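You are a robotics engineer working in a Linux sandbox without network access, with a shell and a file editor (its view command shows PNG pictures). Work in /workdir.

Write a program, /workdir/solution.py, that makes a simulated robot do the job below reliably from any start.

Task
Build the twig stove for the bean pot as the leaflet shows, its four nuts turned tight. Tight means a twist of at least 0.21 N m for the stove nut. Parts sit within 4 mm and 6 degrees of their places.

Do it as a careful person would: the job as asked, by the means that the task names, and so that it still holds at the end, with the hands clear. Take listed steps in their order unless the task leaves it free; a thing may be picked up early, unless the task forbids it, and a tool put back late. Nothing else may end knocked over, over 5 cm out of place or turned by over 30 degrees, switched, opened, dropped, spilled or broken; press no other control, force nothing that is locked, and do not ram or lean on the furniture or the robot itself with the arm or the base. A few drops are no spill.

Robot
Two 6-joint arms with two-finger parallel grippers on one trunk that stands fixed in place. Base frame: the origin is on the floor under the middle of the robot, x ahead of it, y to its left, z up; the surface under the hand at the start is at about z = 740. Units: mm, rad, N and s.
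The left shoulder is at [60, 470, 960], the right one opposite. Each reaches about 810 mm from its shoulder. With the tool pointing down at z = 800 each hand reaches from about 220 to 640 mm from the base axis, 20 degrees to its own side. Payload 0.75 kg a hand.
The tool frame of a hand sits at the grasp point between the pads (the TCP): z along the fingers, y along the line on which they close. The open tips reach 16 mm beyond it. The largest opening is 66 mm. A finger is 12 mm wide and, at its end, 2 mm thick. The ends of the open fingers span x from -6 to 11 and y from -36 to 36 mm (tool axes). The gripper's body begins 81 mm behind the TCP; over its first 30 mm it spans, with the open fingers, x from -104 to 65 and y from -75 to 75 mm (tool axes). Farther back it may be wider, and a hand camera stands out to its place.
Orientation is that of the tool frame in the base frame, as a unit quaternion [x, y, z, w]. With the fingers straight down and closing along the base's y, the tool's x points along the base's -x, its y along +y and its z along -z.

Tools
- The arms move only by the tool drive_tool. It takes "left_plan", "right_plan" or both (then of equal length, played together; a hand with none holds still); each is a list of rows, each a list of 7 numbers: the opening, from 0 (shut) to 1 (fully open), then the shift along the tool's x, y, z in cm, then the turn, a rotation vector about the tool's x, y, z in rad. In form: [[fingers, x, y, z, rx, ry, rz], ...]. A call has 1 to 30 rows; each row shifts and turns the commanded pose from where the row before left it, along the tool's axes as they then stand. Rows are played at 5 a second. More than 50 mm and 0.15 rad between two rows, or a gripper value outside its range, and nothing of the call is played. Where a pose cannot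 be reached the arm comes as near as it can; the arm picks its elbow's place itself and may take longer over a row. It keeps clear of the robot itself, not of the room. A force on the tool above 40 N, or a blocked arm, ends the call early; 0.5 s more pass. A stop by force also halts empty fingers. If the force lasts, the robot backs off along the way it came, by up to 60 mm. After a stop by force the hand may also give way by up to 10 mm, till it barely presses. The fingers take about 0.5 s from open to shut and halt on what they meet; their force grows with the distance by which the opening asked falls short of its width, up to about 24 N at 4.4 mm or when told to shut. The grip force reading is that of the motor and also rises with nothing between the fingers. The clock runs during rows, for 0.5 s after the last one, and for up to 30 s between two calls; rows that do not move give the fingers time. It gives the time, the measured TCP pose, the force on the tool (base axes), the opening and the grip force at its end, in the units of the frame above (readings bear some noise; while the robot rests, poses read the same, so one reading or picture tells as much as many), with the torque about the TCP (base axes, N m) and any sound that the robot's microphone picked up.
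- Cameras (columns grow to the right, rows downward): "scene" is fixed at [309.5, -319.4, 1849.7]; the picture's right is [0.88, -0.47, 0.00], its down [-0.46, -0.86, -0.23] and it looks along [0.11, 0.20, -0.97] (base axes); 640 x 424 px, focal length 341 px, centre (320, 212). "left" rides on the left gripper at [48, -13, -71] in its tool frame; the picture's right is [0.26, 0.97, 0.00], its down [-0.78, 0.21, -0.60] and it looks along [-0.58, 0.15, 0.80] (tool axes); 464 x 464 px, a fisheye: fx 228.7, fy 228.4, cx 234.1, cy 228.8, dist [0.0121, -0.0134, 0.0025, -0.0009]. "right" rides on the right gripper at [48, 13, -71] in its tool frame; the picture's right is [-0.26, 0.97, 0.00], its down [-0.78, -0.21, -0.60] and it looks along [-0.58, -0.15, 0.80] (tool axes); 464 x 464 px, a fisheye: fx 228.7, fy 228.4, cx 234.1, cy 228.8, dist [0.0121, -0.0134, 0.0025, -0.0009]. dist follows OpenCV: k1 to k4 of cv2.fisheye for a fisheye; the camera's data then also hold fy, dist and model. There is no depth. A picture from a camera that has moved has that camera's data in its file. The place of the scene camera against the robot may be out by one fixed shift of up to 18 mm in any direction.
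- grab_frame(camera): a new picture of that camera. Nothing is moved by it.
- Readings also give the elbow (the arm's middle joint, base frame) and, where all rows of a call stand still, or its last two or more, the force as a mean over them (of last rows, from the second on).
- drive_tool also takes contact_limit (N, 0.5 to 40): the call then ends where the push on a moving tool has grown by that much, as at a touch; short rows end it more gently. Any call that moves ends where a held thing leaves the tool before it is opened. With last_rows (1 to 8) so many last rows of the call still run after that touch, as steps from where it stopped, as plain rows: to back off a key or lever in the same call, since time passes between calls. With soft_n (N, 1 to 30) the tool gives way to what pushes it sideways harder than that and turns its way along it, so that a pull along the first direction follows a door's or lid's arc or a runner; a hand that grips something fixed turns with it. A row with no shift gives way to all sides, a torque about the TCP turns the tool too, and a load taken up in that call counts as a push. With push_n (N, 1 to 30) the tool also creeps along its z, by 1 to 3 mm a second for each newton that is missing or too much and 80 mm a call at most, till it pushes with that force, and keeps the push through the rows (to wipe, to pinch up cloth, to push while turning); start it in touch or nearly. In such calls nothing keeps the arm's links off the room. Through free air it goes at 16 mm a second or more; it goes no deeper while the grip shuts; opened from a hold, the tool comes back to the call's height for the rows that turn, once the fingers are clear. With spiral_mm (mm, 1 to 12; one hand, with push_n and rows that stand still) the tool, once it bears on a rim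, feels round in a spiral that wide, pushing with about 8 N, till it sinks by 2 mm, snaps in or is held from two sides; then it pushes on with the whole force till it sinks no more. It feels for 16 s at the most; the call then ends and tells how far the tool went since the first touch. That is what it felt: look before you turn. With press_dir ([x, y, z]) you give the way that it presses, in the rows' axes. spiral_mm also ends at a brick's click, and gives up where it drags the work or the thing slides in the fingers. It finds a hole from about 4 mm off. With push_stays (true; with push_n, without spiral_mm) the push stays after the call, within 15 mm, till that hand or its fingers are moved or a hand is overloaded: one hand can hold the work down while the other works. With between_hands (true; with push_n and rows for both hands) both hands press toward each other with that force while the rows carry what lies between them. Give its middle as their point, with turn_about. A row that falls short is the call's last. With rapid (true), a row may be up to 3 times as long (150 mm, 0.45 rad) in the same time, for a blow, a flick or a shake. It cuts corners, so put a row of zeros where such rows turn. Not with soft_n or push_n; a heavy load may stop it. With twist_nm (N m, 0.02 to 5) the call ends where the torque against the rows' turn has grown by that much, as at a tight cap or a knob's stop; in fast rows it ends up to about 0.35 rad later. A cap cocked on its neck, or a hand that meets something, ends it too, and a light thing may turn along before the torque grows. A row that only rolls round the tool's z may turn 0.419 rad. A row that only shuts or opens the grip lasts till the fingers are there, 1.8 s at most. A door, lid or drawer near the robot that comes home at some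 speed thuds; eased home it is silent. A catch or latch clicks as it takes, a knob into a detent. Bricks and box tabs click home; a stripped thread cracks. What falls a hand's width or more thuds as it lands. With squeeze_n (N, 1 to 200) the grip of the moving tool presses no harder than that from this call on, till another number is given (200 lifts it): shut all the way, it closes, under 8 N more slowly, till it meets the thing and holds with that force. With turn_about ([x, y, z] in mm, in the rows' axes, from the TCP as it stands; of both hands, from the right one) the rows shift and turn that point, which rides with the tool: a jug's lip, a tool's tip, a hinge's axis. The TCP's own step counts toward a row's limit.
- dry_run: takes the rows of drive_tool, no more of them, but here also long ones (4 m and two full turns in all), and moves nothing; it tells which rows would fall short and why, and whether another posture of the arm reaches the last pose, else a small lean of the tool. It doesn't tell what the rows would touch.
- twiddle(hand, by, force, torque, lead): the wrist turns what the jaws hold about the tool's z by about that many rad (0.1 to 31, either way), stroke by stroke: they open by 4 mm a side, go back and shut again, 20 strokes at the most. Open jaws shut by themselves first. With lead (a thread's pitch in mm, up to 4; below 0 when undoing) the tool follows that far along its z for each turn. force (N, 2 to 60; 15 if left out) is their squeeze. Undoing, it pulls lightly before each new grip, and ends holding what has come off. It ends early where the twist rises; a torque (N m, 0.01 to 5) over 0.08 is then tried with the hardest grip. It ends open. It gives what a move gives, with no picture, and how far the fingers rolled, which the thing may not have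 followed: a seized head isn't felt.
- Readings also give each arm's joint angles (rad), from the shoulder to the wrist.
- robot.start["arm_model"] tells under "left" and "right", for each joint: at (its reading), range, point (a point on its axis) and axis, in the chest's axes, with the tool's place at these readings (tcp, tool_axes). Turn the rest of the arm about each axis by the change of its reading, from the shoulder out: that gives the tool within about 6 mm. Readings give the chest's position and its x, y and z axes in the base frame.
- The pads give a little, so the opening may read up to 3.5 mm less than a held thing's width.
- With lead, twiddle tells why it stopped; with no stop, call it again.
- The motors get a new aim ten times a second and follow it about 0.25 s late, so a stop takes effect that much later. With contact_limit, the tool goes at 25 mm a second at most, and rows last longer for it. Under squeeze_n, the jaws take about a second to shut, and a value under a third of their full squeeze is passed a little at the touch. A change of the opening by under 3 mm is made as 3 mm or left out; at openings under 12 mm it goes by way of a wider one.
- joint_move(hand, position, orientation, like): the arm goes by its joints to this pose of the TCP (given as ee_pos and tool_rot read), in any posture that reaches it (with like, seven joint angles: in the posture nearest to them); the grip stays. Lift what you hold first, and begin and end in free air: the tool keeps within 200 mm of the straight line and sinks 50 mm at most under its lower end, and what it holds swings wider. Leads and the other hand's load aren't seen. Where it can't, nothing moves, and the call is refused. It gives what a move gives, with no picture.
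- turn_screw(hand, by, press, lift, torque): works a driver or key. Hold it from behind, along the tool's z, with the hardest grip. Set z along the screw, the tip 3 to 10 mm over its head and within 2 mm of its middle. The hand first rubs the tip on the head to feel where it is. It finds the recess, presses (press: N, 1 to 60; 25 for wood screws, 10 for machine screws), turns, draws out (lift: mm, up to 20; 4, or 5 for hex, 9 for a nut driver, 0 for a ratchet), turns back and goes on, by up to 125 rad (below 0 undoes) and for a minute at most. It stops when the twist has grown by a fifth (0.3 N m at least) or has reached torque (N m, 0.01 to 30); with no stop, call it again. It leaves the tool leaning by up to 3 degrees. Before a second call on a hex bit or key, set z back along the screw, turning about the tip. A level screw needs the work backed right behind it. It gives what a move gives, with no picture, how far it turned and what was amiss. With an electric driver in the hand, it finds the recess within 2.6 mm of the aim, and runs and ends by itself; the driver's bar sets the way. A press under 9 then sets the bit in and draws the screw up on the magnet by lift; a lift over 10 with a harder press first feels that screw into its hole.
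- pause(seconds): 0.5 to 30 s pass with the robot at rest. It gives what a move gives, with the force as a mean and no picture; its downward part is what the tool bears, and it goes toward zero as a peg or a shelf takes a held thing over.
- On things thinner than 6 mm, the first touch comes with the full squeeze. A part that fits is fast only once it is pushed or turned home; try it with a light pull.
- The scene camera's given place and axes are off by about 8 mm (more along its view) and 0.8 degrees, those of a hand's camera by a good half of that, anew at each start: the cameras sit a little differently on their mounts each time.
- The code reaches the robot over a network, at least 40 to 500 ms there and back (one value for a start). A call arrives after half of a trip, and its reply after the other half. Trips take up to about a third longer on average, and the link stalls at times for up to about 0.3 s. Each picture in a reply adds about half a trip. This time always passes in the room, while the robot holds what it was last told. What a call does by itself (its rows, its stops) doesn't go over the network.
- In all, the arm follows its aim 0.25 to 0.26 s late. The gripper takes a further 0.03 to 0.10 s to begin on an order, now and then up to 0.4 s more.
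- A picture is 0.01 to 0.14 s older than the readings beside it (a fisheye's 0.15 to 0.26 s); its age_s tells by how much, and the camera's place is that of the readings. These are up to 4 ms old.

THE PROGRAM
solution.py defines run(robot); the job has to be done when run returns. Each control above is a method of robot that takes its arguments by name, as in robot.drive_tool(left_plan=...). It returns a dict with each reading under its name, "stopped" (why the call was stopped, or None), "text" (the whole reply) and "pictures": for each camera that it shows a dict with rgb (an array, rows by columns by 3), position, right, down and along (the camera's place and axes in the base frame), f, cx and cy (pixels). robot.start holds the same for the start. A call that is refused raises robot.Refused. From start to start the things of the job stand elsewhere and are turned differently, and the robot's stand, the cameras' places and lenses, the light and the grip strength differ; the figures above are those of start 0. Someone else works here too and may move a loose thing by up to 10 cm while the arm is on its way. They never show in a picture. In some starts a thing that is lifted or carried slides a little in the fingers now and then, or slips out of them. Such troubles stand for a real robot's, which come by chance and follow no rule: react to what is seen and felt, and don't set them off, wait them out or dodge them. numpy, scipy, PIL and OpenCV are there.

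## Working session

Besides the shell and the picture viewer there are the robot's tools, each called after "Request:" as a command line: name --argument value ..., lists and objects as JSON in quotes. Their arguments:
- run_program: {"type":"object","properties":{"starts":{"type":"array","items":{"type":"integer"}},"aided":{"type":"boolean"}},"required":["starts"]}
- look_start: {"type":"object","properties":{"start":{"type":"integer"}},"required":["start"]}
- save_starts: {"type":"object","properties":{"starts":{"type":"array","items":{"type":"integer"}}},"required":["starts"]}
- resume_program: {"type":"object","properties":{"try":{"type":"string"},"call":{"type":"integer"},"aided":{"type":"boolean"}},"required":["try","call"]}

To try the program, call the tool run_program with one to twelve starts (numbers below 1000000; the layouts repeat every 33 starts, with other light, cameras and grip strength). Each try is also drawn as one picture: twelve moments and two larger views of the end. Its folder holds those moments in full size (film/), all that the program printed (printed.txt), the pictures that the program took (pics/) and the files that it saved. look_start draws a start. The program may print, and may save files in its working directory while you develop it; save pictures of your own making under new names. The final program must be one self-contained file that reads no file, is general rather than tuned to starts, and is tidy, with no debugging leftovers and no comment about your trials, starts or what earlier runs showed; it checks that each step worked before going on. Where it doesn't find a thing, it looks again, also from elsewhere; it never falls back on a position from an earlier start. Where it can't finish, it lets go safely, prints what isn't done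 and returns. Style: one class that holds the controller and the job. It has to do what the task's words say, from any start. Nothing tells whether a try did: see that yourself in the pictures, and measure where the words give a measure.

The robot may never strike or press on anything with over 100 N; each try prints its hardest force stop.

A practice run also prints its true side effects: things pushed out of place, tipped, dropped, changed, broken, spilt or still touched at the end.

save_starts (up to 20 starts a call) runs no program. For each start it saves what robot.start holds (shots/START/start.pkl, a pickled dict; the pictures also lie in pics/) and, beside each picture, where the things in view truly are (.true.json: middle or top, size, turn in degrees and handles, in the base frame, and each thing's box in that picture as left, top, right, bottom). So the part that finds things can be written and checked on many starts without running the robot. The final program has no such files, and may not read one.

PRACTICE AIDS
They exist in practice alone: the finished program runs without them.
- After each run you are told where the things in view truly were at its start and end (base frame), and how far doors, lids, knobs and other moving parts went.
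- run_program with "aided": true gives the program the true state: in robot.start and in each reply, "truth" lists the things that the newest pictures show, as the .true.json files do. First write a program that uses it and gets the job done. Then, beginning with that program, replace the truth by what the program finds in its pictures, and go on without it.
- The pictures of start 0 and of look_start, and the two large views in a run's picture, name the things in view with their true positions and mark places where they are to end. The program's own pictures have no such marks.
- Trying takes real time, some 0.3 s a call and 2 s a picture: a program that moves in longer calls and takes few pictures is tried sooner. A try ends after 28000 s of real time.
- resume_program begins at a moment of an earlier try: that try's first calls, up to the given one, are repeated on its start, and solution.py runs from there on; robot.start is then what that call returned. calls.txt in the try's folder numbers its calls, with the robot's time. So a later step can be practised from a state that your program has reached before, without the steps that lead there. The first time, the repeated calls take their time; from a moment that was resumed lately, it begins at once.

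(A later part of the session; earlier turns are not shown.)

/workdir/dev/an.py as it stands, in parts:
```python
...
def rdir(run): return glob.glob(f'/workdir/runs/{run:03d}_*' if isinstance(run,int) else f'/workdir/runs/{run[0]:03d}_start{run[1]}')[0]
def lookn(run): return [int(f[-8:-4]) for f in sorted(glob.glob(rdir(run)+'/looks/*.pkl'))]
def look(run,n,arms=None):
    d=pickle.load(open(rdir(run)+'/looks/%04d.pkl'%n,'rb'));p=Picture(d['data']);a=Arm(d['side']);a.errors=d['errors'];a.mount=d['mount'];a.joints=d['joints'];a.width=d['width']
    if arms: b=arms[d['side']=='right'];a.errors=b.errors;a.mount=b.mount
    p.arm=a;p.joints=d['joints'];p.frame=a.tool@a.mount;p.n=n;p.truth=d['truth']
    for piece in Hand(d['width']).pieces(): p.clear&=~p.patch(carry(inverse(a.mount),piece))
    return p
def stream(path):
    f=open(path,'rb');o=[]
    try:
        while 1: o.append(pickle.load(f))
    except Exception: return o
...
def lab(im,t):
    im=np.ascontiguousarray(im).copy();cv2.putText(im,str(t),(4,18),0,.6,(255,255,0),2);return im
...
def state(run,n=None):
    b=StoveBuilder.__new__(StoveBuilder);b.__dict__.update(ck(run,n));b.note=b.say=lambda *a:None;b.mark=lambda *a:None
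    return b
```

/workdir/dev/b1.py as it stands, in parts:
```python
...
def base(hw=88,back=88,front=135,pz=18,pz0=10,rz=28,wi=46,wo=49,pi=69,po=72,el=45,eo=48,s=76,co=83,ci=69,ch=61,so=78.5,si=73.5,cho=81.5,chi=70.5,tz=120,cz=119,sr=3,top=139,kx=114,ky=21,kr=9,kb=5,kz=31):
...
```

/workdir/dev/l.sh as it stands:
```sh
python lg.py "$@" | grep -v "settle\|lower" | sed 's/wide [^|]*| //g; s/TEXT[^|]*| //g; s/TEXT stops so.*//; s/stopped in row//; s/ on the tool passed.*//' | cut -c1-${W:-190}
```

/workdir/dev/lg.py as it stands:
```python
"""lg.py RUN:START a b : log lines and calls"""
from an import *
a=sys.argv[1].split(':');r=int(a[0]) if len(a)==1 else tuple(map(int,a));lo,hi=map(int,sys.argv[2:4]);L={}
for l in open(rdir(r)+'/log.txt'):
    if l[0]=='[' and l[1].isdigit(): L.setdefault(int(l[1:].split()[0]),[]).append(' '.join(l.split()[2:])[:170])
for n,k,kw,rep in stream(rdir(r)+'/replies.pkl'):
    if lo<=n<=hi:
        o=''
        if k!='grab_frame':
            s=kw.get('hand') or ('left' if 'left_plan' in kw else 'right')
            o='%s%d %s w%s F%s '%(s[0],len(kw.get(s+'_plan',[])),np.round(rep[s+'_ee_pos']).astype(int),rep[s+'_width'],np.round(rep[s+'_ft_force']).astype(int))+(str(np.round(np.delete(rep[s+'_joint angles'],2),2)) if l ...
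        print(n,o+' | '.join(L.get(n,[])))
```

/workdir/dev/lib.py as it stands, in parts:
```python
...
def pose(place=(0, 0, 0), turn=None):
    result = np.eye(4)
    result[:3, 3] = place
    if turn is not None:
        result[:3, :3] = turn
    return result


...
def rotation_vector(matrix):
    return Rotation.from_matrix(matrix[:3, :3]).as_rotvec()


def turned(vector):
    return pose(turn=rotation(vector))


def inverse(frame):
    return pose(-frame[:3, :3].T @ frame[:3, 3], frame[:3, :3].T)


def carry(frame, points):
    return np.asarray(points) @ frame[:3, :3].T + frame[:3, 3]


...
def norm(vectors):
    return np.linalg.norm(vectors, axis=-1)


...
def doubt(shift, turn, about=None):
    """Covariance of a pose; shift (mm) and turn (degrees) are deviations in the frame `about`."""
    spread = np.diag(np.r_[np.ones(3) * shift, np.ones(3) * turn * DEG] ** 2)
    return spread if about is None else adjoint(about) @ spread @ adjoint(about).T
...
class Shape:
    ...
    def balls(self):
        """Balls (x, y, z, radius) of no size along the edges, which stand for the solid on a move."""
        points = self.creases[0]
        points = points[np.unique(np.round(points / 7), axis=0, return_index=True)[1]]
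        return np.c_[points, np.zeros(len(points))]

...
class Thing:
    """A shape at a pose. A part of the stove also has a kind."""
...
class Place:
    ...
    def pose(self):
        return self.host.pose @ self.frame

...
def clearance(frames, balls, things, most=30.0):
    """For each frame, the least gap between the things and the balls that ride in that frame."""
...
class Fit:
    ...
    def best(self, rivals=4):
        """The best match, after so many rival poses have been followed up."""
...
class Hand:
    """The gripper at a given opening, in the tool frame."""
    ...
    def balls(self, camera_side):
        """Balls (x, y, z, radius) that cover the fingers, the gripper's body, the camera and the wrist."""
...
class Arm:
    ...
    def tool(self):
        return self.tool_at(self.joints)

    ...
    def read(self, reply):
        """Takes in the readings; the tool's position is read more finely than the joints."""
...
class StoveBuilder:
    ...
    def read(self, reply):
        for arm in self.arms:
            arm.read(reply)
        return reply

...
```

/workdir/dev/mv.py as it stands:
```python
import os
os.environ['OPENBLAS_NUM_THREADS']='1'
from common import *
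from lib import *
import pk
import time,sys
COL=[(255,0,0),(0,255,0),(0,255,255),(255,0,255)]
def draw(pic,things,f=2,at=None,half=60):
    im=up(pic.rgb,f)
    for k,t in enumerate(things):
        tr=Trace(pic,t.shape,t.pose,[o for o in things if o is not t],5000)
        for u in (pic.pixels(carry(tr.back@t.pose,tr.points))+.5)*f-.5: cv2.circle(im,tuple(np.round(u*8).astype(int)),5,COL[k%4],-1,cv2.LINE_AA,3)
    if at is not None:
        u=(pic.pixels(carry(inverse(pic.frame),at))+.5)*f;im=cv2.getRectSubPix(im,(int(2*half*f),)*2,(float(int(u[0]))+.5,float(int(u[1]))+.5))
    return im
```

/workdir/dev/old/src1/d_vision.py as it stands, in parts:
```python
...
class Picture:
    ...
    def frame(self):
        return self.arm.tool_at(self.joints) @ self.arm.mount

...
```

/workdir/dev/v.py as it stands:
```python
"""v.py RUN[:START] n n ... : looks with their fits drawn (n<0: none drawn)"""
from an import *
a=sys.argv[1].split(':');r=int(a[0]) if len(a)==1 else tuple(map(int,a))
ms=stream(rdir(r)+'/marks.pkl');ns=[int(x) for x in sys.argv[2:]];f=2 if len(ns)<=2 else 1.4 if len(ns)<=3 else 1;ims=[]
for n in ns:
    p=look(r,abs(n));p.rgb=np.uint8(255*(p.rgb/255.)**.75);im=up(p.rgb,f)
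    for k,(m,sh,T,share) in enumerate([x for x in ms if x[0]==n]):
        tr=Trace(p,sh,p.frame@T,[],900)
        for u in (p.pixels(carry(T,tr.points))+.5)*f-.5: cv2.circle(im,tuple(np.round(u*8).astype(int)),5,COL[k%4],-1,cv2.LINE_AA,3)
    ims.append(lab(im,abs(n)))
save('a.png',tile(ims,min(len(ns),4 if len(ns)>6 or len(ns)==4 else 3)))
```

```bash
cd /workdir/dev; sed -n 125,240p src/e_arm.py
```

```text
        return self.links(joints + self.bend(joints))[-1]

    @property
    def tool(self):
        return self.tool_at(self.joints)

    def tools_at(self, path):
        return np.array([self.tool_at(joints) for joints in path])

    def bulk(self):
        """The arm, its hand and its load as things that can be in the way."""
        _, upper, fore, *_, tool = self.links(self.joints + self.bend(self.joints))
        return [Thing(self.LINK, upper), Thing(self.LINK, fore), Thing(GRIPPER, tool),
                Thing(Hand(self.width).fingers(), tool)] + [self.load] * bool(self.load)

    def balls(self):
        """Balls in the tool's frame that cover the hand, the gap between its fingers, and what it holds."""
        widest = max(self.width, self.opening)
        balls = np.unique(np.vstack([Hand(widest / part).balls(self.sign) for part in (1, 3)]), axis=0)
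        if self.load:
            balls = np.vstack([balls, self.load.shape.balls @ self.hold.T + np.r_[self.hold[:3, 3], 0]])
        return balls

    def solve(self, tools):
        """The joint readings for one or more true poses of the tool; the elbow is straight if they are too far."""
        wrist = self.wrist(tools)
        cosine = np.clip((norm(wrist) ** 2 - self.UPPER ** 2 - self.FORE ** 2) / (2 * self.UPPER * self.FORE), -1, 1)
        waist, elbow = np.arctan2(wrist[..., 1], wrist[..., 0]), np.arccos(cosine)
        shoulder = (np.arctan2(norm(wrist[..., :2]), wrist[..., 2])
                    - np.arctan2(self.FORE * np.sin(elbow), self.UPPER + self.FORE * cosine))
        rest = Rotation.from_euler("zy", -np.stack([waist, shoulder + elbow], -1)).as_matrix() @ tools[..., :3, :3]
        true = np.stack([waist, shoulder - self.CRANK, elbow + self.CRANK, np.arctan2(rest[..., 1, 2], rest[..., 0, 2]),
                         np.arccos(np.clip(rest[..., 2, 2], -1, 1)), np.arctan2(rest[..., 2, 1], -rest[..., 2, 0])], -1)
        return true - self.bend(true - self.bend(true))

    def wrist(self, tools):
        return tools[..., :3, 3] - self.HAND * tools[..., :3, 2] - self.shoulder

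    def leaned(self, tool):
        """This pose of the tool; at the end of the reach, leaned back about the load's foot or the fingertips."""
        pivot, axis = pose(carry(tool, self.hold[:3, 3] if self.load else PINCH)), unit(np.cross(self.wrist(tool), Z))
        tools = np.array([pivot @ turned(axis * angle * DEG) @ inverse(pivot) @ tool for angle in np.linspace(0, 5, 21)])
        _, shoulder, elbow, *_ = self.solve(tools[:-1]).T
        return tools[np.sum((shoulder > 1.15) | (elbow < 0.52))]

    def rise(self, joints, height):
        """The joints' way straight up to this height; it bends inward rather than straighten the elbow."""
        tool = self.tool_at(joints)
        climb = height - tool[2, 3]
        if climb < 1:
            return [joints]
        tools = np.array([raised(tool, step) for step in np.linspace(0, climb, int(climb / 20) + 2)[1:]])
        wrists, reach = self.wrist(tools), max(592, norm(self.wrist(tool)))
        excess = norm(wrists[:, :2]) - np.sqrt(reach ** 2 - wrists[:, 2] ** 2)
        tools[:, :2, 3] -= unit(wrists[:, :2]) * np.maximum(excess, 0)[:, None]
        return [joints, *np.clip(self.solve(tools), self.LOW + 0.04, self.HIGH - 0.04)]

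    def leeway(self, joints):
        """How far the joints are from the nearest of their limits, or from taking the elbow to the wall."""
        outward = -self.sign * np.sin(joints[..., 0]) * (100 + self.UPPER * np.sin(joints[..., 1] + self.CRANK))
        limits = np.minimum((joints - self.LOW) * [1, 1, 0.45, 1, 1, 1], self.HIGH - joints).min(-1)
        return np.minimum(limits, (self.elbow_room - outward) / 150)

    def sag(self, joints):
        """How far each joint's command has to stand off to bear the weight of the arm and its load."""
        loaded = 4e-6 * self.load.kind.weight * self.jacobian(joints)[2] if self.load else 0
        return loaded - np.array([0, 0.02, 0.007, 0.005, 0.005, 0]) * self.burden(joints)

    def slack(self, joints):
        """How far each joint's command has to run ahead to overcome its friction."""
        return (np.array([2.5, 5, 4, 3, 4, 1.5]) + np.array([0, 10, 4, 2, 2, 0]) * np.abs(self.burden(joints))) / 1000

    def read(self, reply):
        """Takes in the readings; the tool's position is read more finely than the joints."""
        joints = np.delete(reply[f"{self.side}_joint angles"], 2) * self.signs
        miss = reply[f"{self.side}_ee_pos"] - self.links(joints)[-1][:3, 3]
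        joints = joints + np.linalg.pinv(self.jacobian(joints)[:3]) @ miss
        self.joints, self.width = joints, reply[f"{self.side}_width"]
        self.force = np.array(reply[f"{self.side}_ft_force"])
        self.twist = reply[f"{self.side}_torque"][2]
        if self.load:
            self.load.pose = self.tool @ self.hold

    def overload(self, joints, weight, point):
        """By how much the arm and a weight at this point are a greater burden than the shoulder can lift."""
        return self.burden(joints)[..., 1] + weight * norm((point - self.shoulder)[:2]) / 7000 - 1.62

    def eased(self, joints):
        """These joint angles; but while the shoulder can't lift, other joints stand in for its short moves upward."""
        if not self.load or self.overload(self.joints, self.load.kind.weight, self.load.middle) < 0:
            return joints
        lack = np.clip(self.joints[1] - joints[1], 0, 0.04)
        motion = self.jacobian(joints, self.hold[:3, 3])[:3]
        waist, elbow, pitch = -lack * np.linalg.solve(motion[:, ::2], motion[:, 1])
        return joints + [waist, max(lack - 0.015, 0), elbow, 0, pitch, 0]

    def row(self, before, after):
        """The shift (cm) and the turn of the tool from one command to another."""
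        return to_change(inverse(self.links(before)[-1]) @ self.links(after)[-1]) / [10, 10, 10, 1, 1, 1]

    def commands(self, path):
        """Moves the target along the path, and gives the commands that make the joints follow it."""
        result = []
        for joints in path:
            slack = self.slack(joints)
            self.target, self.lead = joints, np.clip(self.lead + 4 * (joints - self.target), -slack, slack)
            result.append(np.clip(self.eased(joints) + self.sag(joints) + self.lead, self.LOW, self.HIGH))
        return result
```

```bash
cd /workdir/dev; cat > q39.py <<'E'
"""clearance of the shut hand to the bricks when a wall is let go"""
from an import *
import re,sys
def cases(run):
    txt=open(rdir(run)+'/log.txt').read().splitlines()
    reps={n:rep for n,k,kw,rep in stream(rdir(run)+'/replies.pkl')}
    cks=sorted(int(f.split('_')[-1][:-4]) for f in glob.glob(rdir(run)+'/ck_*.pkl'))
    for i,l in enumerate(txt):
        if 'seated stove wall' in l:
            n=int(re.match(r'\[(\d+)',l).group(1))
            ins=[x for x in txt[:i] if 'inserted stove wall' in x][-1];m=int(re.match(r'\[(\d+)',ins).group(1))
            c=max(k for k in cks if k<m)
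            try: b=state(run,c)
            except Exception as e: print(e);continue
            arm=[a for a in b.arms if a.load][0]
            bricks=[p for p in b.parts if p.kind.name=='fire brick']
            out=[]
            for k in range(m-3,m+3):
                if k in reps and 'left_ee_pos' in reps[k]:
                    arm.read(reps[k]); out.append((k,round(arm.width),round(float(clearance(arm.tool[None],Hand(arm.width).balls(arm.sign),bricks)[0]),1)))
            print(run,ins.split('wall')[1],'tilt',round(np.degrees(np.arccos(-arm.tool[2,2]))*np.sign(arm.tool[2,0])),out)
if __name__=='__main__':
    for r in sys.argv[1:]:
        for d in sorted(glob.glob(f'/workdir/runs/{int(r):03d}_start*')):
            cases((int(r),int(d.split('start')[1])))
E
timeout 500 python q39.py 61 58
```

```text
(61, 36)  0 11.58 3.36 tilt -53 [(379, 3, 5.7), (380, 3, 0.4), (383, 13, -2.2), (384, 14, 30.0)]
(61, 36)  0 9.3 2.95 tilt -54 [(694, 3, 5.0), (695, 3, 4.1), (698, 13, 0.5), (699, 14, 30.0)]
(61, 36)  1 11.92 1.63 tilt -47 [(811, 3, 3.3), (812, 3, 1.6), (815, 14, -0.6), (816, 14, 30.0)]
(61, 45)  0 15.84 6.64 tilt -54 [(368, 3, 4.1), (369, 3, 2.5), (372, 14, 1.2), (373, 14, 30.0)]
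(61, 45)  0 9.85 0.8 tilt 6 [(654, 3, 12.4), (655, 3, 9.1), (658, 14, 7.5), (659, 14, 30.0)]
(58, 107)  0 3.34 1.2 tilt 6 [(225, 3, 6.5), (226, 3, 4.2), (227, 3, 2.8), (229, 14, -2.4), (230, 14, 30.0)]
(58, 107)  0 4.34 1.11 tilt 39 [(265, 3, 2.6), (266, 3, 1.0), (267, 3, 0.4), (269, 13, -1.8), (270, 14, 30.0)]
(58, 107)  0 1.42 3.15 tilt -54 [(298, 3, 6.5), (299, 3, 6.2), (300, 3, 4.2), (302, 14, 2.5), (303, 14, 30.0)]
(58, 108)  0 7.76 1.19 tilt 5 [(442, 3, 14.4), (443, 3, 12.0), (444, 3, 7.7), (446, 14, 5.8), (447, 14, 30.0)]
(58, 108)  0 8.34 1.43 tilt 28 [(475, 3, 6.6), (476, 3, 3.5), (477, 3, 3.0), (479, 14, -1.2), (480, 14, 30.0)]
(58, 108)  0 4.95 1.01 tilt -16 [(507, 3, 30.0), (508, 3, 30.0), (509, 3, 30.0), (511, 14, 30.0), (512, 14, 30.0)]
(58, 108)  0 4.9 1.66 tilt 33 [(546, 3, 14.1), (547, 3, 12.5), (548, 3, 9.6), (550, 14, 7.2), (551, 14, 30.0)]
(58, 109)  0 -0.4 2.01 tilt -1 [(334, 3, 9.1), (335, 3, 5.9), (336, 3, 3.0), (338, 14, 2.2), (339, 14, 30.0)]
(58, 109)  0 5.89 0.53 tilt 1 [(370, 3, 10.6), (371, 3, 7.7), (372, 3, 6.3), (374, 14, 1.0), (375, 14, 30.0)]
(58, 111)  0 3.14 1.38 tilt 0 [(191, 3, 11.7), (192, 3, 7.8), (193, 3, 6.1), (195, 14, 4.5), (196, 14, 30.0)]
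(58, 111)  0 4.58 0.98 tilt 32 [(225, 3, 6.3), (226, 3, 3.8), (227, 3, 2.5), (229, 14, -0.7), (230, 14, 30.0)]
(58, 111)  0 3.07 0.45 tilt 38 [(261, 3, 4.3), (262, 3, 3.1), (263, 3, 1.5), (265, 14, -1.2), (266, 14, 30.0)]
(58, 112)  0 10.3 2.77 tilt 2 [(290, 2, 11.9), (291, 2, 10.7), (292, 2, 7.1), (294, 14, 4.1), (295, 14, 30.0)]
(58, 112)  1 8.99 1.8 tilt -2 [(540, 2, 30.0), (541, 3, 30.0), (542, 2, 30.0), (544, 14, 28.4), (545, 14, 30.0)]
(58, 112)  0 5.03 0.38 tilt 13 [(572, 2, 12.6), (573, 2, 10.7), (574, 2, 8.1), (576, 14, 4.8), (577, 14, 30.0)]
(58, 114)  0 2.23 1.62 tilt 6 [(205, 3, 5.1), (206, 3, 4.3), (207, 3, 2.3), (209, 14, -1.4), (210, 14, 30.0)]
(58, 114)  2 4.1 1.45 tilt 15 [(314, 3, 30.0), (315, 3, 30.0), (316, 3, 30.0), (318, 14, 30.0), (319, 14, 30.0)]
(58, 114)  2 6.02 0.5 tilt 19 [(422, 3, 30.0), (423, 3, 30.0), (424, 3, 30.0), (426, 14, 30.0), (427, 14, 30.0)]
(58, 114)  2 5.71 1.0 tilt 4 [(552, 3, 30.0), (553, 3, 30.0), (554, 3, 30.0), (556, 14, 30.0), (557, 14, 30.0)]
(58, 114)  0 4.78 1.45 tilt 18 [(650, 3, 30.0), (651, 3, 30.0), (652, 3, 30.0), (654, 14, 30.0), (655, 14, 30.0)]
(58, 114)  2 4.34 0.12 tilt 15 [(793, 3, 30.0), (794, 3, 30.0), (795, 3, 30.0), (797, 14, 30.0), (798, 14, 30.0)]
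(58, 134)  0 5.07 0.57 tilt 13 [(362, 3, 12.6), (363, 3, 10.2), (364, 3, 7.3), (366, 14, 2.8), (367, 14, 30.0)]
(58, 134)  0 5.14 1.25 tilt -16 [(395, 3, 30.0), (396, 3, 30.0), (397, 3, 30.0), (399, 14, 30.0), (400, 14, 30.0)]
(58, 134)  0 5.86 1.36 tilt 6 [(424, 3, 9.8), (425, 3, 7.0), (426, 3, 4.8), (428, 14, 2.3), (429, 14, 30.0)]
(58, 139)  0 3.12 0.98 tilt 15 [(307, 3, 6.9), (308, 3, 5.6), (309, 3, 3.8), (311, 14, -0.8), (312, 14, 30.0)]
(58, 139)  0 3.91 1.92 tilt -16 [(342, 3, 30.0), (343, 3, 30.0), (344, 3, 30.0), (346, 14, 30.0), (347, 14, 30.0)]
(58, 139)  0 6.02 0.66 tilt 11 [(374, 3, 10.7), (375, 3, 8.2), (376, 3, 5.9), (378, 14, 2.6), (379, 14, 30.0)]
(58, 139)  0 2.56 1.28 tilt -54 [(412, 3, 15.2), (413, 3, 12.4), (414, 3, 10.6), (416, 14, 8.3), (417, 14, 30.0)]
```

```bash
cd /workdir/dev; python v.py 61:36 -807 -813 -381 -696 && cp ../view/a.png ../view/b.png && python v.py 61:45 -364 -365 -370 -371 -374 && python - <<'E'
import cv2,numpy as np
a=cv2.imread('/workdir/view/b.png');b=cv2.imread('/workdir/view/a.png');print(a.shape,b.shape)
E
W=170 sh l.sh 61:45 360 375 | cut -c1-200
```

```text
363 
364 drift 0.66 2370.62 3.56 [ 1.5 4.6 -2.1 0.5 0.2 0.3] | hold 2.7 0.72 516 0.95 [ 1. 2.1 -2.2 0.1 -0.1 -0. ] | in 0 76.31 1.54 [ 1.37 -0.25 0.28]
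365 r15 [514 -82 878] w2.7 F[-2 -1  1] 
370 
371 drift 0.7 2248.29 3.39 [ 1.5 4.8 -2.5 0.6 0.1 0.3] | hold 2.7 0.86 284 13.17 [-6.9 7. -2.9 0.3 -0.3 -0.5] | down 0 15.84 6.64 [ 0.84 0.01 -0.26] | * inserted stove wa
372 r1 [516 -81 868] w13.7 F[-5 -2  1] 
373 r9 [518 -80 911] w13.7 F[ 1  0 -6] 
374 drift 0.64 1824.5 1.53 [ 2.2 0.6 -1.2 -0.2 -0.4 0. ] | * seated stove wall 0.96 1.56 [-0. 0.2 1.8 -0. 0. -0.2] | CHECKPOINT fitted stove wall | * move stove wall 3.69
375 l16 [356 462 963] w65.9 F[ 6 -1  0] Traceback (most recent call last):
  File "/workdir/dev/v.py", line 6, in <module>
    p=look(r,abs(n));p.rgb=np.uint8(255*(p.rgb/255.)**.75);im=up(p.rgb,f)
  File "/workdir/dev/an.py", line 6, in look
    d=pickle.load(open(rdir(run)+'/looks/%04d.pkl'%n,'rb'));p=Picture(d['data']);a=Arm(d['side']);a.errors=d['errors'];a.mount=d['mount'];a.joints=d['joints'];a.width=d['width']
                  ~~~~^^^^^^^^^^^^^^^^^^^^^^^^^^^^^^^^^^^^
FileNotFoundError: [Errno 2] No such file or directory: '/workdir/runs/061_start45/looks/0365.pkl'
```

```bash
cd /workdir/dev; python v.py 61:45 -363 -364 -370 -371 && python - <<'E'
import cv2,numpy as np
a=cv2.imread('/workdir/view/b.png');b=cv2.imread('/workdir/view/a.png');print(a.shape,b.shape)
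cv2.imwrite('/workdir/view/c.png',np.vstack([a,b]))
E
```

```text
(464, 1856, 3) (464, 1856, 3)
```

View /workdir/view/c.png

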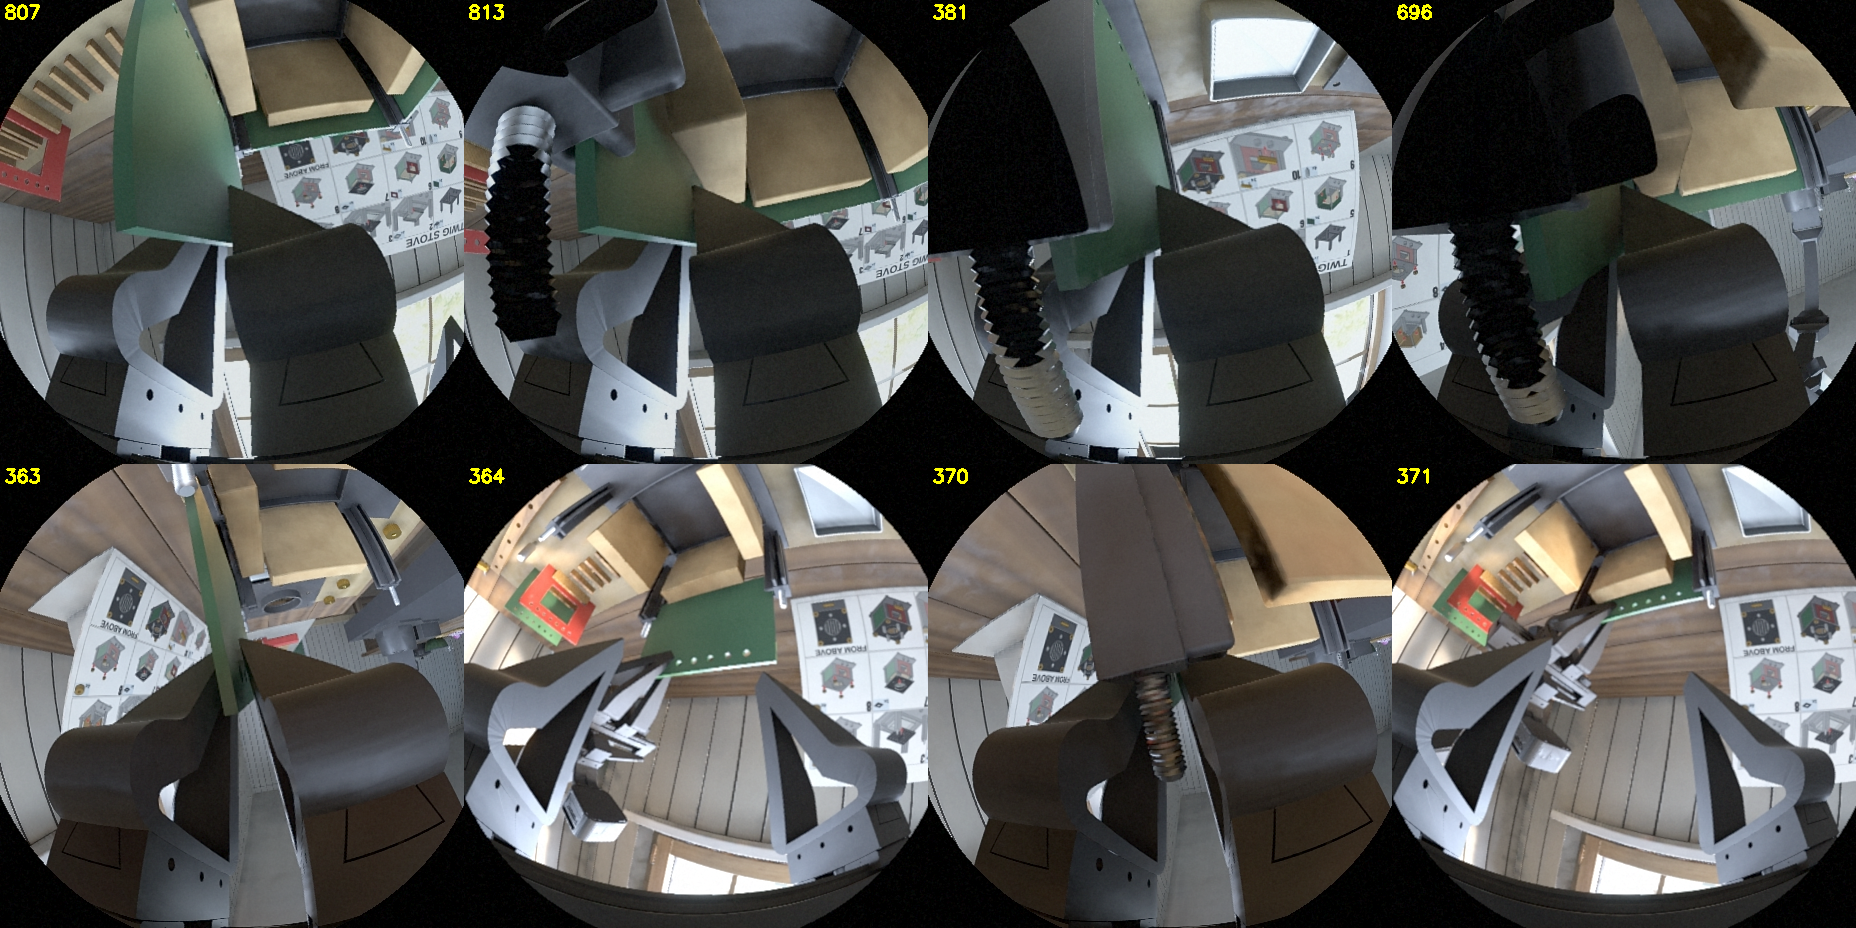

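```bash
cd /workdir/dev; python - <<'E'
from an import *
ims=[]
for r,ns,box in (((61,45),(364,371),(90,0,350,200)),((61,36),(808,814),(130,0,390,200))):
    row=[]
    for n in ns:
        p=look(r,n);x0,y0,x1,y1=box
        row.append(lab(cv2.resize(p.rgb[y0:y1,x0:x1],None,fx=3,fy=3,interpolation=cv2.INTER_CUBIC),n))
    ims.append(np.hstack(row))
cv2.imwrite('/workdir/view/a.png',np.vstack(ims)[...,::-1])
E
```

```text
(no output)
```

View /workdir/view/a.png

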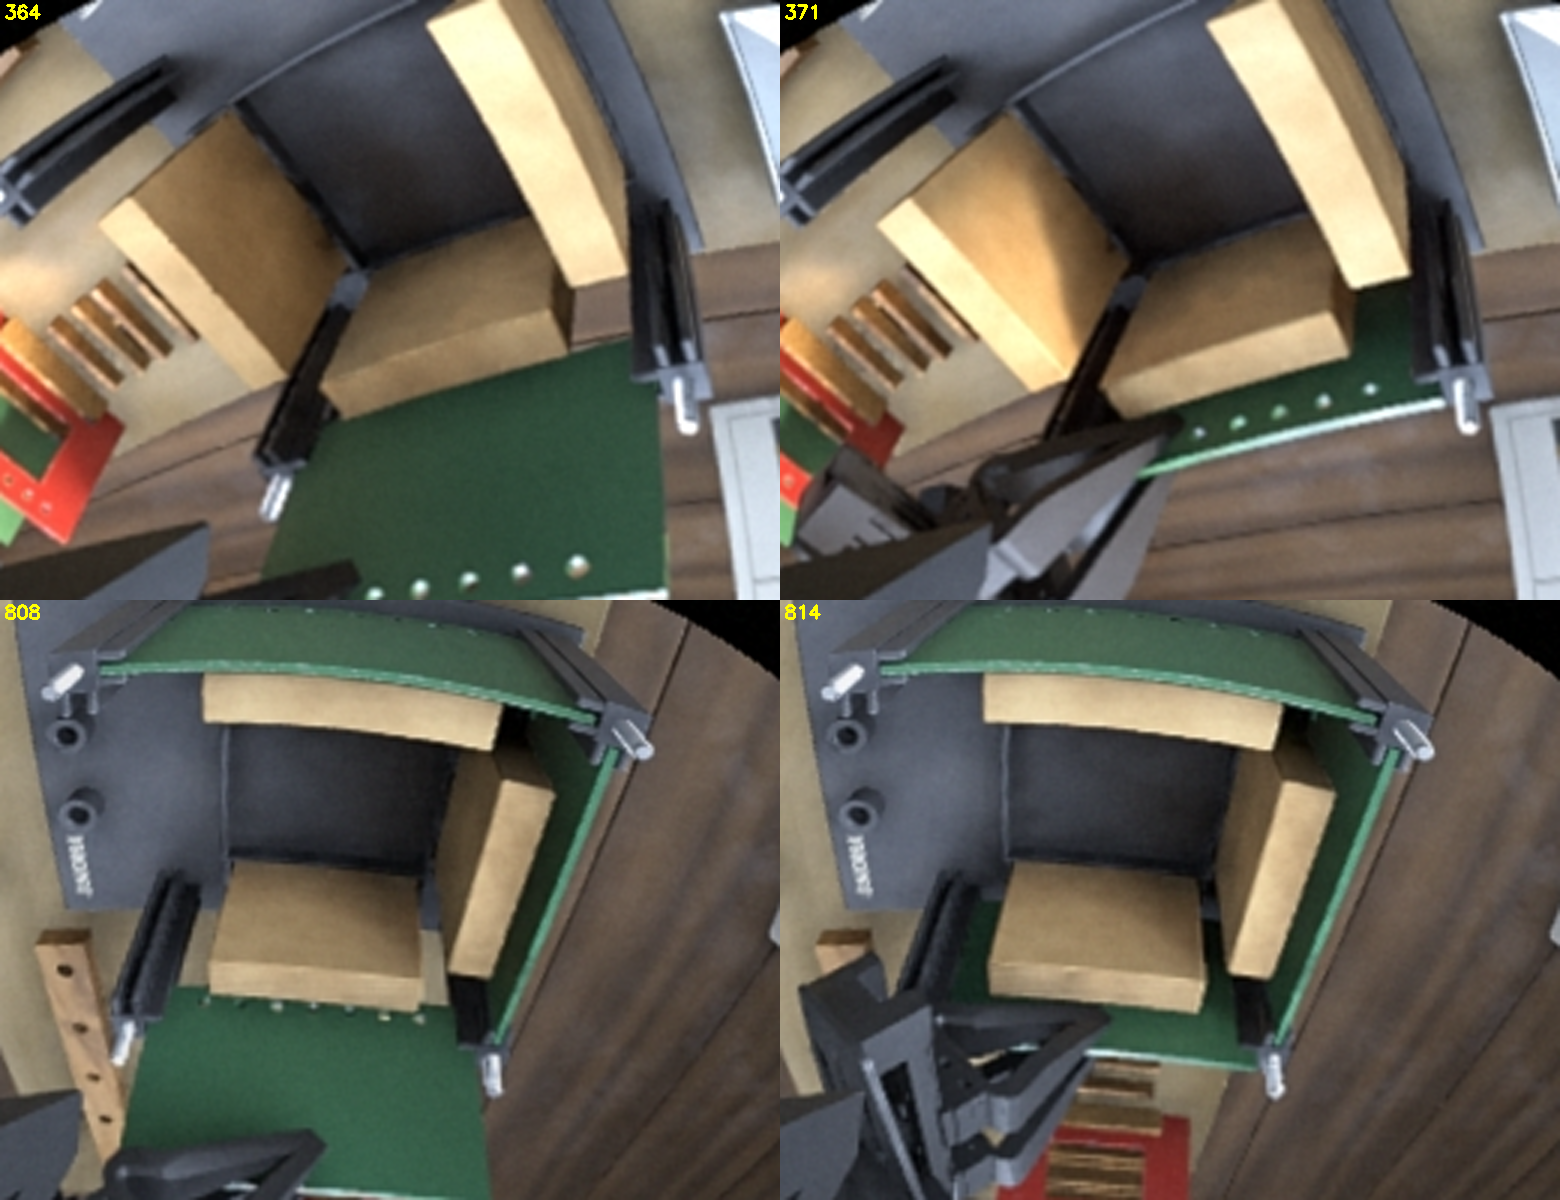

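```bash
cd /workdir/dev; cat src/h_find.py; cat > q40.py <<'E'
"""lean of seated bricks in all looks"""
from an import *
import sys
def leans(run,first=0):
    cks=sorted(int(f.split('_')[-1][:-4]) for f in glob.glob(rdir(run)+'/ck_*.pkl'))
    last=None
    for n in lookn(run):
        if n<max(first,cks[0]): continue
        c=max(k for k in cks if k<=n)
        if c!=last: b=state(run,c);last=c
        if any(p.kind.name=='stove top' and p.fitted for p in b.parts): break
        bricks=[p for p in b.parts if p.kind.name=='fire brick' and p.fitted]
        if not bricks: continue
        p=look(run,n)
        if norm(p.frame[:3,3]-b.base.middle)>350: continue
        others=[t for t in b.parts if t.fitted]
        m=Fit([p],BASE,b.base.pose,doubt(5,1.5),others).best()
        if m.share<.45 or m.length<500: continue
        out=[]
        for br in bricks:
            seat=m.pose@inverse(b.base.pose)@br.pose
            s=np.sign(carry(inverse(seat),m.pose[:3,3])[1])
            res=[]
            for a in (0,10,19):
                f=Fit([p],BRICK,seat@turned(-s*a*DEG*X),doubt((1.5,1,1),(3,.5,.5)),[t for t in others if t is not br]+[Thing(BASE,m.pose)]).best()
                res.append((f.share,f.length,-s*rotation_vector(inverse(seat)@f.pose)[0]/DEG))
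            sh,l,a=max(res)
            out.append('%s %.2f %4d %5.1f'%(carry(inverse(b.base.pose),br.middle)[:2].round().astype(int),sh,l,a) if sh>.6 and l>150 else '-')
        print(n,' | '.join(out))
if __name__=='__main__':
    r,s=sys.argv[1].split(':');leans((int(r),int(s)),int(sys.argv[2]) if len(sys.argv)>2 else 0)
E
(timeout 400 python q40.py 61:36 > /tmp/a36.txt 2>&1 &) ; timeout 400 python q40.py 61:45 | head -40; head -60 /tmp/a36.txt
```

```text
    def screens(self, picture, thing):
        """What may hide the thing in a hand camera's picture."""
        things = [*self.things(), *self.other(picture.arm).bulk(), picture.arm.load]
        return [other for other in things if other not in (thing, None) and other.shape is not TABLE_TOP]

    def locate(self, picture, thing, guess, spread, *others):
        """Matches a thing near a guess of its pose; or more widely around other guesses, if it fits clearly better."""
        screens = self.screens(picture, thing)
        match = Fit([picture], thing.shape, guess, spread, screens).best()
        if match.share < 0.6 + 0.2 * self.setbacks and match.length and others:
            wide = [Fit([picture], thing.shape, each, 8 * spread, screens).best(6) for each in others]
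            self.note('    wide', match.share, max(wide, key=merit).share, show(inverse(guess) @ max(wide, key=merit).pose)) #DEV
            match = max((each for each in wide if each.share > match.share + 0.1 and each.length > 0.6 * match.length),
                        key=merit, default=match)
        self.mark(picture, thing.shape, match) #DEV
        return match

    def drift(self, picture, mark):
        """The match of a large thing, which shows how far the camera is from where the arm has it."""
        eye = pose(carry(inverse(mark.pose), picture.eye))
        spread = doubt((2.3, 2.3, 0.2), (0.3, 0.3, 0.45), eye) if mark is self.board else doubt(2.3, 0.45, eye)
        match = self.locate(picture, mark, mark.pose, spread, mark.pose)
        self.note('drift', match.share, match.length, match.surprise, show(inverse(mark.pose) @ match.pose)) #DEV
        return match

    def steady(self, picture, mark):
        """The picture, with its camera's pose corrected by a large thing, if enough of that shows."""
        match = self.drift(picture, mark)
        if match.length > 500 and match.share > 0.43:
            picture.frame = mark.pose @ inverse(match.pose) @ picture.frame
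        return picture

    def view(self, target, distance, shunned=(), slant=20):
        """A list with one picture of the target, by the free hand that sees it best; empty if neither does."""
        views = [(*self.viewpoint(arm, target, distance, slant * DEG, self.things(), self.things(), shunned, 830), arm)
                 for arm in self.arms if not arm.load]
        _, tool, arm = min(views, key=lambda each: each[0])
        if tool is None:
            return []
        self.travel(arm, tool, 66)
        return [self.steady(self.look(arm), self.board)]

    def two_views(self, target, distance):
        pictures = self.view(target, distance)
        return pictures + self.view(target, distance, [picture.eye for picture in pictures], 35)

    def search(self, kinds, pictures, rounds):
        """Finds such parts in the pictures, and goes on looking where they may be till none is lacking."""
        for count in range(rounds + 1):
            search = Search(pictures, self.board, self.things())
            self.parts += search.find(kinds, max(0.54 - 0.03 * count, 0.45))
            kinds = search.wanted
            self.say('search', count, [kind.name for kind in kinds], np.round(search.leads[:2]).tolist()) #DEV
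            if not kinds or count == rounds:
                break
            for target in search.leads[:2] + search.blind_spots(50 + 25 * count, 2 + count):
                near = [picture.eye for picture in pictures if norm(picture.eye - target) < 280]
                pictures = pictures + self.view(target, 200, near)

    def stove(self):
        return [part for part in self.parts if part.fitted] + [self.base]

    def shift_stove(self, change):
        for thing in self.stove():
            thing.pose = change @ thing.pose

    def off_stove(self, thing):
        return gap_at(thing.middle, [Thing(STOVE, self.base.pose)])

    def find_stove(self):
        """Measures the pose of the base and what is fitted to it anew; by the top, once that hides the base."""
        mark = next(thing for thing in self.stove() if thing.shape in (TOP, BASE))
        pictures, before = self.two_views(mark.middle, 260), mark.pose

        def fit(guess):
            screens = [Thing(thing.shape, guess @ inverse(before) @ thing.pose) if thing.fitted else thing
                       for thing in self.things(mark) if thing.kind]
            return Fit(pictures, mark.shape, guess, doubt((4, 4, 1.5), (0.6, 0.6, 2.5)), screens).best()

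        stances = [turned(Z * angle * DEG) @ pose(turn=before[:3, :3]) for angle in range(-40, 41, 2)]
        places = before[:3, 3] + grid(-112, 112, -112, 112, 4)
        guesses = scan(pictures, mark.shape, stances, places, most=150)[:3] if pictures else []
        match = max(map(fit, [before] + [guess for _, guess in guesses]), key=merit)
        self.say('base', match.share, match.length, show(inverse(before) @ match.pose)) #DEV
        if match.share < 0.35:
            raise Setback("the stove was not found again")
        self.shift_stove(match.pose @ inverse(before))

    def find_part(self, part):
        """Finds a part that may have slipped or been moved: in a seat, where it was, below there, else anywhere."""
        kind, others = part.kind, self.things(part)
        spot = np.r_[part.middle[:2], Search([], self.board, others).ground(part.middle[None]) + part.shape.middle[2]]
        pictures = self.two_views(spot, 130 + 1.5 * part.shape.radius)

        def fit(guess, shift, turn):
            return Fit(pictures, part.shape, guess, doubt(shift, turn, pose(part.shape.middle)), others).best(8)

        search = Search(pictures, self.board, others)
        matches = [resting(pictures, kind, fit(part.pose, 5, 10 if kind.small else 4), others), search.identify(kind, spot)]
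        match = max((each for each in matches if search.plausible(kind, each)), key=support, default=Match(part.pose))
        self.say('found', kind.name, match.share, match.length, show(inverse(part.pose) @ match.pose)) #DEV
        seat = min(self.vacant(kind), key=lambda place: norm((place.pose - part.pose)[:2, 3]))
        seated = fit(seat.pose, 1, 0.5) if norm((seat.pose - part.pose)[:2, 3]) < 20 else Match(seat.pose)
        self.note('    in seat', seated.share, seated.length, seated.surprise) #DEV
        if seat.bears_out(seated) and support(seated) > 0.6 * support(match):
            part.pose = seat.pose
        elif match.share > 0.5:
            part.pose = match.pose
        else:
            self.parts.remove(part)
            self.search([kind], pictures, 5)
75 [  0 -59] 0.73  560  -0.3
78 -
83 -
87 [  0 -59] 0.88  234  -0.4
90 [  0 -59] 0.84  216  -0.1
97 [  0 -59] 0.92  232  -0.4
100 [59  0] 0.92  439   0.2 | [  0 -59] 0.91  177   0.2
103 [59  0] 0.85  353  -0.2 | [  0 -59] 0.95  219   0.7
109 [59  0] 0.85  339  -0.2 | [  0 -59] 0.94  232   1.1
117 [59  0] 0.87  244   1.3 | [  0 -59] 0.91  254   0.7
120 [59  0] 0.89  277   0.0 | [  0 -59] 0.93  278  -0.1
124 [59  0] 0.95  195  -0.1 | [  0 -59] 0.88  373   0.2
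128 [59  0] 0.90  296  -0.3 | [  0 -59] 0.89  338   0.4
132 [59  0] 0.84  323  -0.6 | [  0 -59] 0.94  218   0.5
137 [59  0] 0.85  320  -0.4 | [  0 -59] 0.92  251   0.7
149 [59  0] 0.74  452  -0.5 | -
152 [ 0 59] 0.95  388   0.3 | [59  0] 0.83  459   0.0 | [  0 -59] 0.91  246   0.5
220 - | [59  0] 0.84  180   0.4 | -
240 [ 0 59] 0.91  182   0.2 | [59  0] 0.87  188  -0.0 | [  0 -59] 0.96  259   0.2
243 - | [59  0] 0.86  209  -4.5 | [  0 -59] 0.85  463  -0.6
246 - | - | [  0 -59] 0.86  211  -0.2
257 - | - | [  0 -59] 0.91  298  -0.2
266 - | - | [  0 -59] 0.94  291  -0.0
269 [ 0 59] 0.85  200   1.0 | [59  0] 0.92  181   0.1 | [  0 -59] 0.89  303  -0.2
273 - | - | -
279 - | - | -
344 [ 0 59] 0.83  307  -0.3 | [59  0] 0.94  263   2.1 | -
345 [ 0 59] 0.92  287   0.3 | [59  0] 0.89  258   0.7 | [  0 -59] 0.75  311  -0.6
350 [ 0 59] 0.86  303   0.1 | [59  0] 0.95  249   1.1 | -
351 [ 0 59] 0.93  280   0.2 | [59  0] 0.89  260   0.6 | [  0 -59] 0.79  316  -0.6
363 [ 0 59] 0.89  309  -0.5 | [59  0] 0.81  348   0.5 | -
364 [ 0 59] 0.94  279   0.0 | [59  0] 0.85  261   1.9 | [  0 -59] 0.83  314  -0.2
370 [ 0 59] 0.92  189  -5.3 | - | [  0 -59] 0.87  548   0.7
371 [ 0 59] 0.92  283   0.3 | [59  0] 0.91  264   0.7 | [  0 -59] 0.86  317   0.5
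374 [ 0 59] 0.93  306   0.6 | [59  0] 0.87  359  -0.1 | -
427 - | - | -
465 - | [59  0] 0.93  289  -0.8 | [  0 -59] 0.91  213   0.8
471 - | [59  0] 0.87  294  -0.8 | [  0 -59] 0.94  198   0.9
487 - | - | [  0 -59] 0.92  205   1.2
498 [ 0 59] 0.88  318  10.3 | [59  0] 0.92  247   0.7 | [  0 -59] 0.80  274   2.0
```

```bash
cd /workdir/dev; sleep 20; awk 'NR>14' /tmp/a36.txt | cut -c1-100 | head -70;  W=170 sh l.sh 61:45 472 498 | cut -c1-190
```

```text
166 - | -
182 [  0 -59] 0.84  527  -0.6 | -
189 [  0 -59] 0.90  271   0.8 | [ 0 59] 0.81  313  -1.2
192 [  0 -59] 0.85  220   0.1 | [ 0 59] 0.82  259   0.6
196 [  0 -59] 0.95  354  -0.3 | -
200 [  0 -59] 0.91  362  -0.7 | -
207 [  0 -59] 0.84  367  -0.6 | -
210 [  0 -59] 0.93  316  -0.5 | - | [59  0] 0.80  455  -0.6
355 [  0 -59] 0.94  187   0.0 | - | -
360 [  0 -59] 0.93  183   0.1 | - | -
374 [  0 -59] 0.94  214   0.3 | - | -
381 - | - | -
385 [  0 -59] 0.92  220   0.9 | [ 0 59] 0.97  212  -0.8 | [59  0] 0.93  309   0.6
402 - | - | -
410 - | - | -
415 - | - | -
474 - | - | -
479 - | - | -
485 - | [ 0 59] 0.87  333   0.7 | [59  0] 0.91  245   0.7
486 [  0 -59] 0.83  316  -0.0 | [ 0 59] 0.94  264  -0.3 | [59  0] 0.86  268   0.1
491 - | [ 0 59] 0.86  325   0.9 | [59  0] 0.92  288   2.9
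492 [  0 -59] 0.81  314   0.0 | [ 0 59] 0.96  258   0.3 | [59  0] 0.86  272   0.1
504 - | [ 0 59] 0.89  345   0.8 | [59  0] 0.84  289   1.0
505 [  0 -59] 0.77  317   0.6 | [ 0 59] 0.96  265   0.2 | [59  0] 0.83  275   1.2
513 [  0 -59] 0.83  614   0.8 | [ 0 59] 0.89  210  -4.0 | [59  0] 0.69  202  -0.3
514 [  0 -59] 0.83  316   0.5 | [ 0 59] 0.96  260  -0.2 | [59  0] 0.92  270   0.1
525 [  0 -59] 0.89  272   0.9 | [ 0 59] 0.86  249   0.7 | [59  0] 0.87  221   0.2
528 [  0 -59] 0.86  228   0.1 | [ 0 59] 0.79  256   0.7 | [59  0] 0.85  228   0.8
566 - | [ 0 59] 0.84  372   0.8 | [59  0] 0.97  177  -0.7
567 [  0 -59] 0.81  313  -0.3 | [ 0 59] 0.96  258   0.2 | [59  0] 0.87  269   0.1
572 - | [ 0 59] 0.88  341   0.1 | [59  0] 0.94  217   2.8
573 [  0 -59] 0.83  314   0.1 | [ 0 59] 0.96  256   0.4 | [59  0] 0.88  267   0.2
585 - | [ 0 59] 0.93  357   2.2 | [59  0] 0.84  234  -2.0
586 [  0 -59] 0.78  317   0.3 | [ 0 59] 0.97  262   0.3 | [59  0] 0.86  268   1.3
597 [  0 -59] 0.91  268   1.2 | - | [59  0] 0.89  218   0.7
600 [  0 -59] 0.83  226  -0.1 | [ 0 59] 0.82  262   0.7 | [59  0] 0.88  224   1.1
606 - | [ 0 59] 0.86  356   0.2 | [59  0] 0.94  152   0.3
607 [  0 -59] 0.82  311   0.3 | [ 0 59] 0.94  248  -0.2 | [59  0] 0.85  299  -0.2
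612 - | [ 0 59] 0.84  358  -0.0 | -
613 [  0 -59] 0.84  309   0.5 | [ 0 59] 0.97  249  -0.3 | [59  0] 0.85  299  -0.3
622 - | [ 0 59] 0.91  342   0.6 | -
623 [  0 -59] 0.79  312   0.4 | [ 0 59] 0.96  253   0.3 | [59  0] 0.68  299   0.7
633 [  0 -59] 0.86  272   0.7 | [ 0 59] 0.90  231   0.1 | [59  0] 0.87  220   0.1
636 [  0 -59] 0.89  228   0.0 | [ 0 59] 0.78  258   0.7 | [59  0] 0.83  224   0.5
673 - | [ 0 59] 0.84  349  -0.1 | [59  0] 0.85  173  -0.2
674 [  0 -59] 0.81  313   0.1 | [ 0 59] 0.96  259  -0.1 | [59  0] 0.87  269   0.3
678 - | [ 0 59] 0.85  349   0.0 | [59  0] 0.93  157   0.5
679 [  0 -59] 0.81  315   0.5 | [ 0 59] 0.95  263  -0.1 | [59  0] 0.88  269  -0.1
690 - | [ 0 59] 0.92  363   0.9 | [59  0] 0.84  223  -0.5
691 [  0 -59] 0.79  316   0.3 | [ 0 59] 0.97  259  -0.2 | [59  0] 0.86  267   1.5
697 [  0 -59] 0.76  311   0.7 | [ 0 59] 0.97  262   0.1 | [59  0] 0.86  272   0.2
700 - | [ 0 59] 0.91  355   0.8 | [59  0] 0.91  323   0.4
777 [  0 -59] 0.98  225   2.9 | - | [59  0] 0.87  366  -0.4
778 [  0 -59] 0.89  231   1.1 | - | [59  0] 0.87  237   0.1
781 [  0 -59] 0.97  158   1.1 | - | [59  0] 0.79  382   0.5
782 [  0 -59] 0.89  229   0.5 | - | [59  0] 0.86  237   0.1
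790 - | - | [59  0] 0.82  396   0.6
791 [  0 -59] 0.85  232   1.1 | - | [59  0] 0.86  241   0.2
794 [  0 -59] 0.98  189  -0.4 | - | [59  0] 0.79  370  -0.4
795 [  0 -59] 0.88  231   0.5 | - | [59  0] 0.87  241  -0.1
807 [  0 -59] 0.92  281  -1.2 | [ 0 59] 0.95  156  -0.7 | [59  0] 0.86  407   1.8
808 [  0 -59] 0.84  234   1.7 | - | [59  0] 0.87  239   0.2
813 [  0 -59] 0.81  379   0.3 | [ 0 59] 0.92  191   0.8 | [59  0] 0.90  402   0.8
814 [  0 -59] 0.93  233   1.9 | - | [59  0] 0.89  242  -0.0
817 [  0 -59] 0.92  415  22.9 | [ 0 59] 0.96  183   0.3 | [59  0] 0.83  440  -0.0
874 - | - | -
879 - | - | -
885 [  0 -59] 0.74  382  22.7 | - | [59  0] 0.94  289  -0.0
891 [  0 -59] 0.79  373  22.5 | - | [59  0] 0.92  297   0.1
903 [  0 -59] 0.75  444  22.0 | - | [59  0] 0.94  322   0.4
472 drift 0.6 1472.98 0.51 [-0.6 2.2 -1.6 0.2 0. -0. ] | hold 2.7 0.68 485 0.51 [-1.3 -1.6 -2.4 -0.9 20.1 -0.8]
477 r29 [403  30 957] w2.7 F[8 8 2] rubbed [-11.25 4.62 -1.57] [8.1 8.2 2.1]
484 r29 [406  28 939] w2.7 F[9 8 3] rubbed [-14.22 6.9 -1.5 ] [8.9 7.6 3. ]
487 
488 drift 0.59 1465.95 0.93 [-1. 2.1 -2. 0.3 0. 0.1] | hold 2.7 0.31 668 12.82 [ 12.4 23.4 -11.8 2.1 -21. -0.2] | in 0 153.29 71.48 [ 1.91 42.42 5.25] | SETBACK the stove
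489 l3 [ 435  138 1025] w65.9 F[-2  2  0] 
490 l9 [ 435  139 1062] w65.9 F[-4  2 -3] 
491 l0 [ 435  139 1062] w65.9 F[-3  2 -3] 
492 r8 [409  25 936] w2.7 F[ 4 13 -7] 
493 r9 [410  27 967] w2.7 F[ 1  2 -8] 
494 r0 [410  26 968] w2.7 F[ 2  4 -8] 
495 r28 [ 363 -454  962] w2.7 F[0 0 0] 
496 l0 [ 436  138 1063] w65.9 F[ 0  1 -2] 
497 l9 [383 -11 992] w65.9 F[-6 12 -4] 
498 drift 0.67 1366.72 3.73 [ 2.7 2.9 -0.9 0.4 -0.3 0.2]
```

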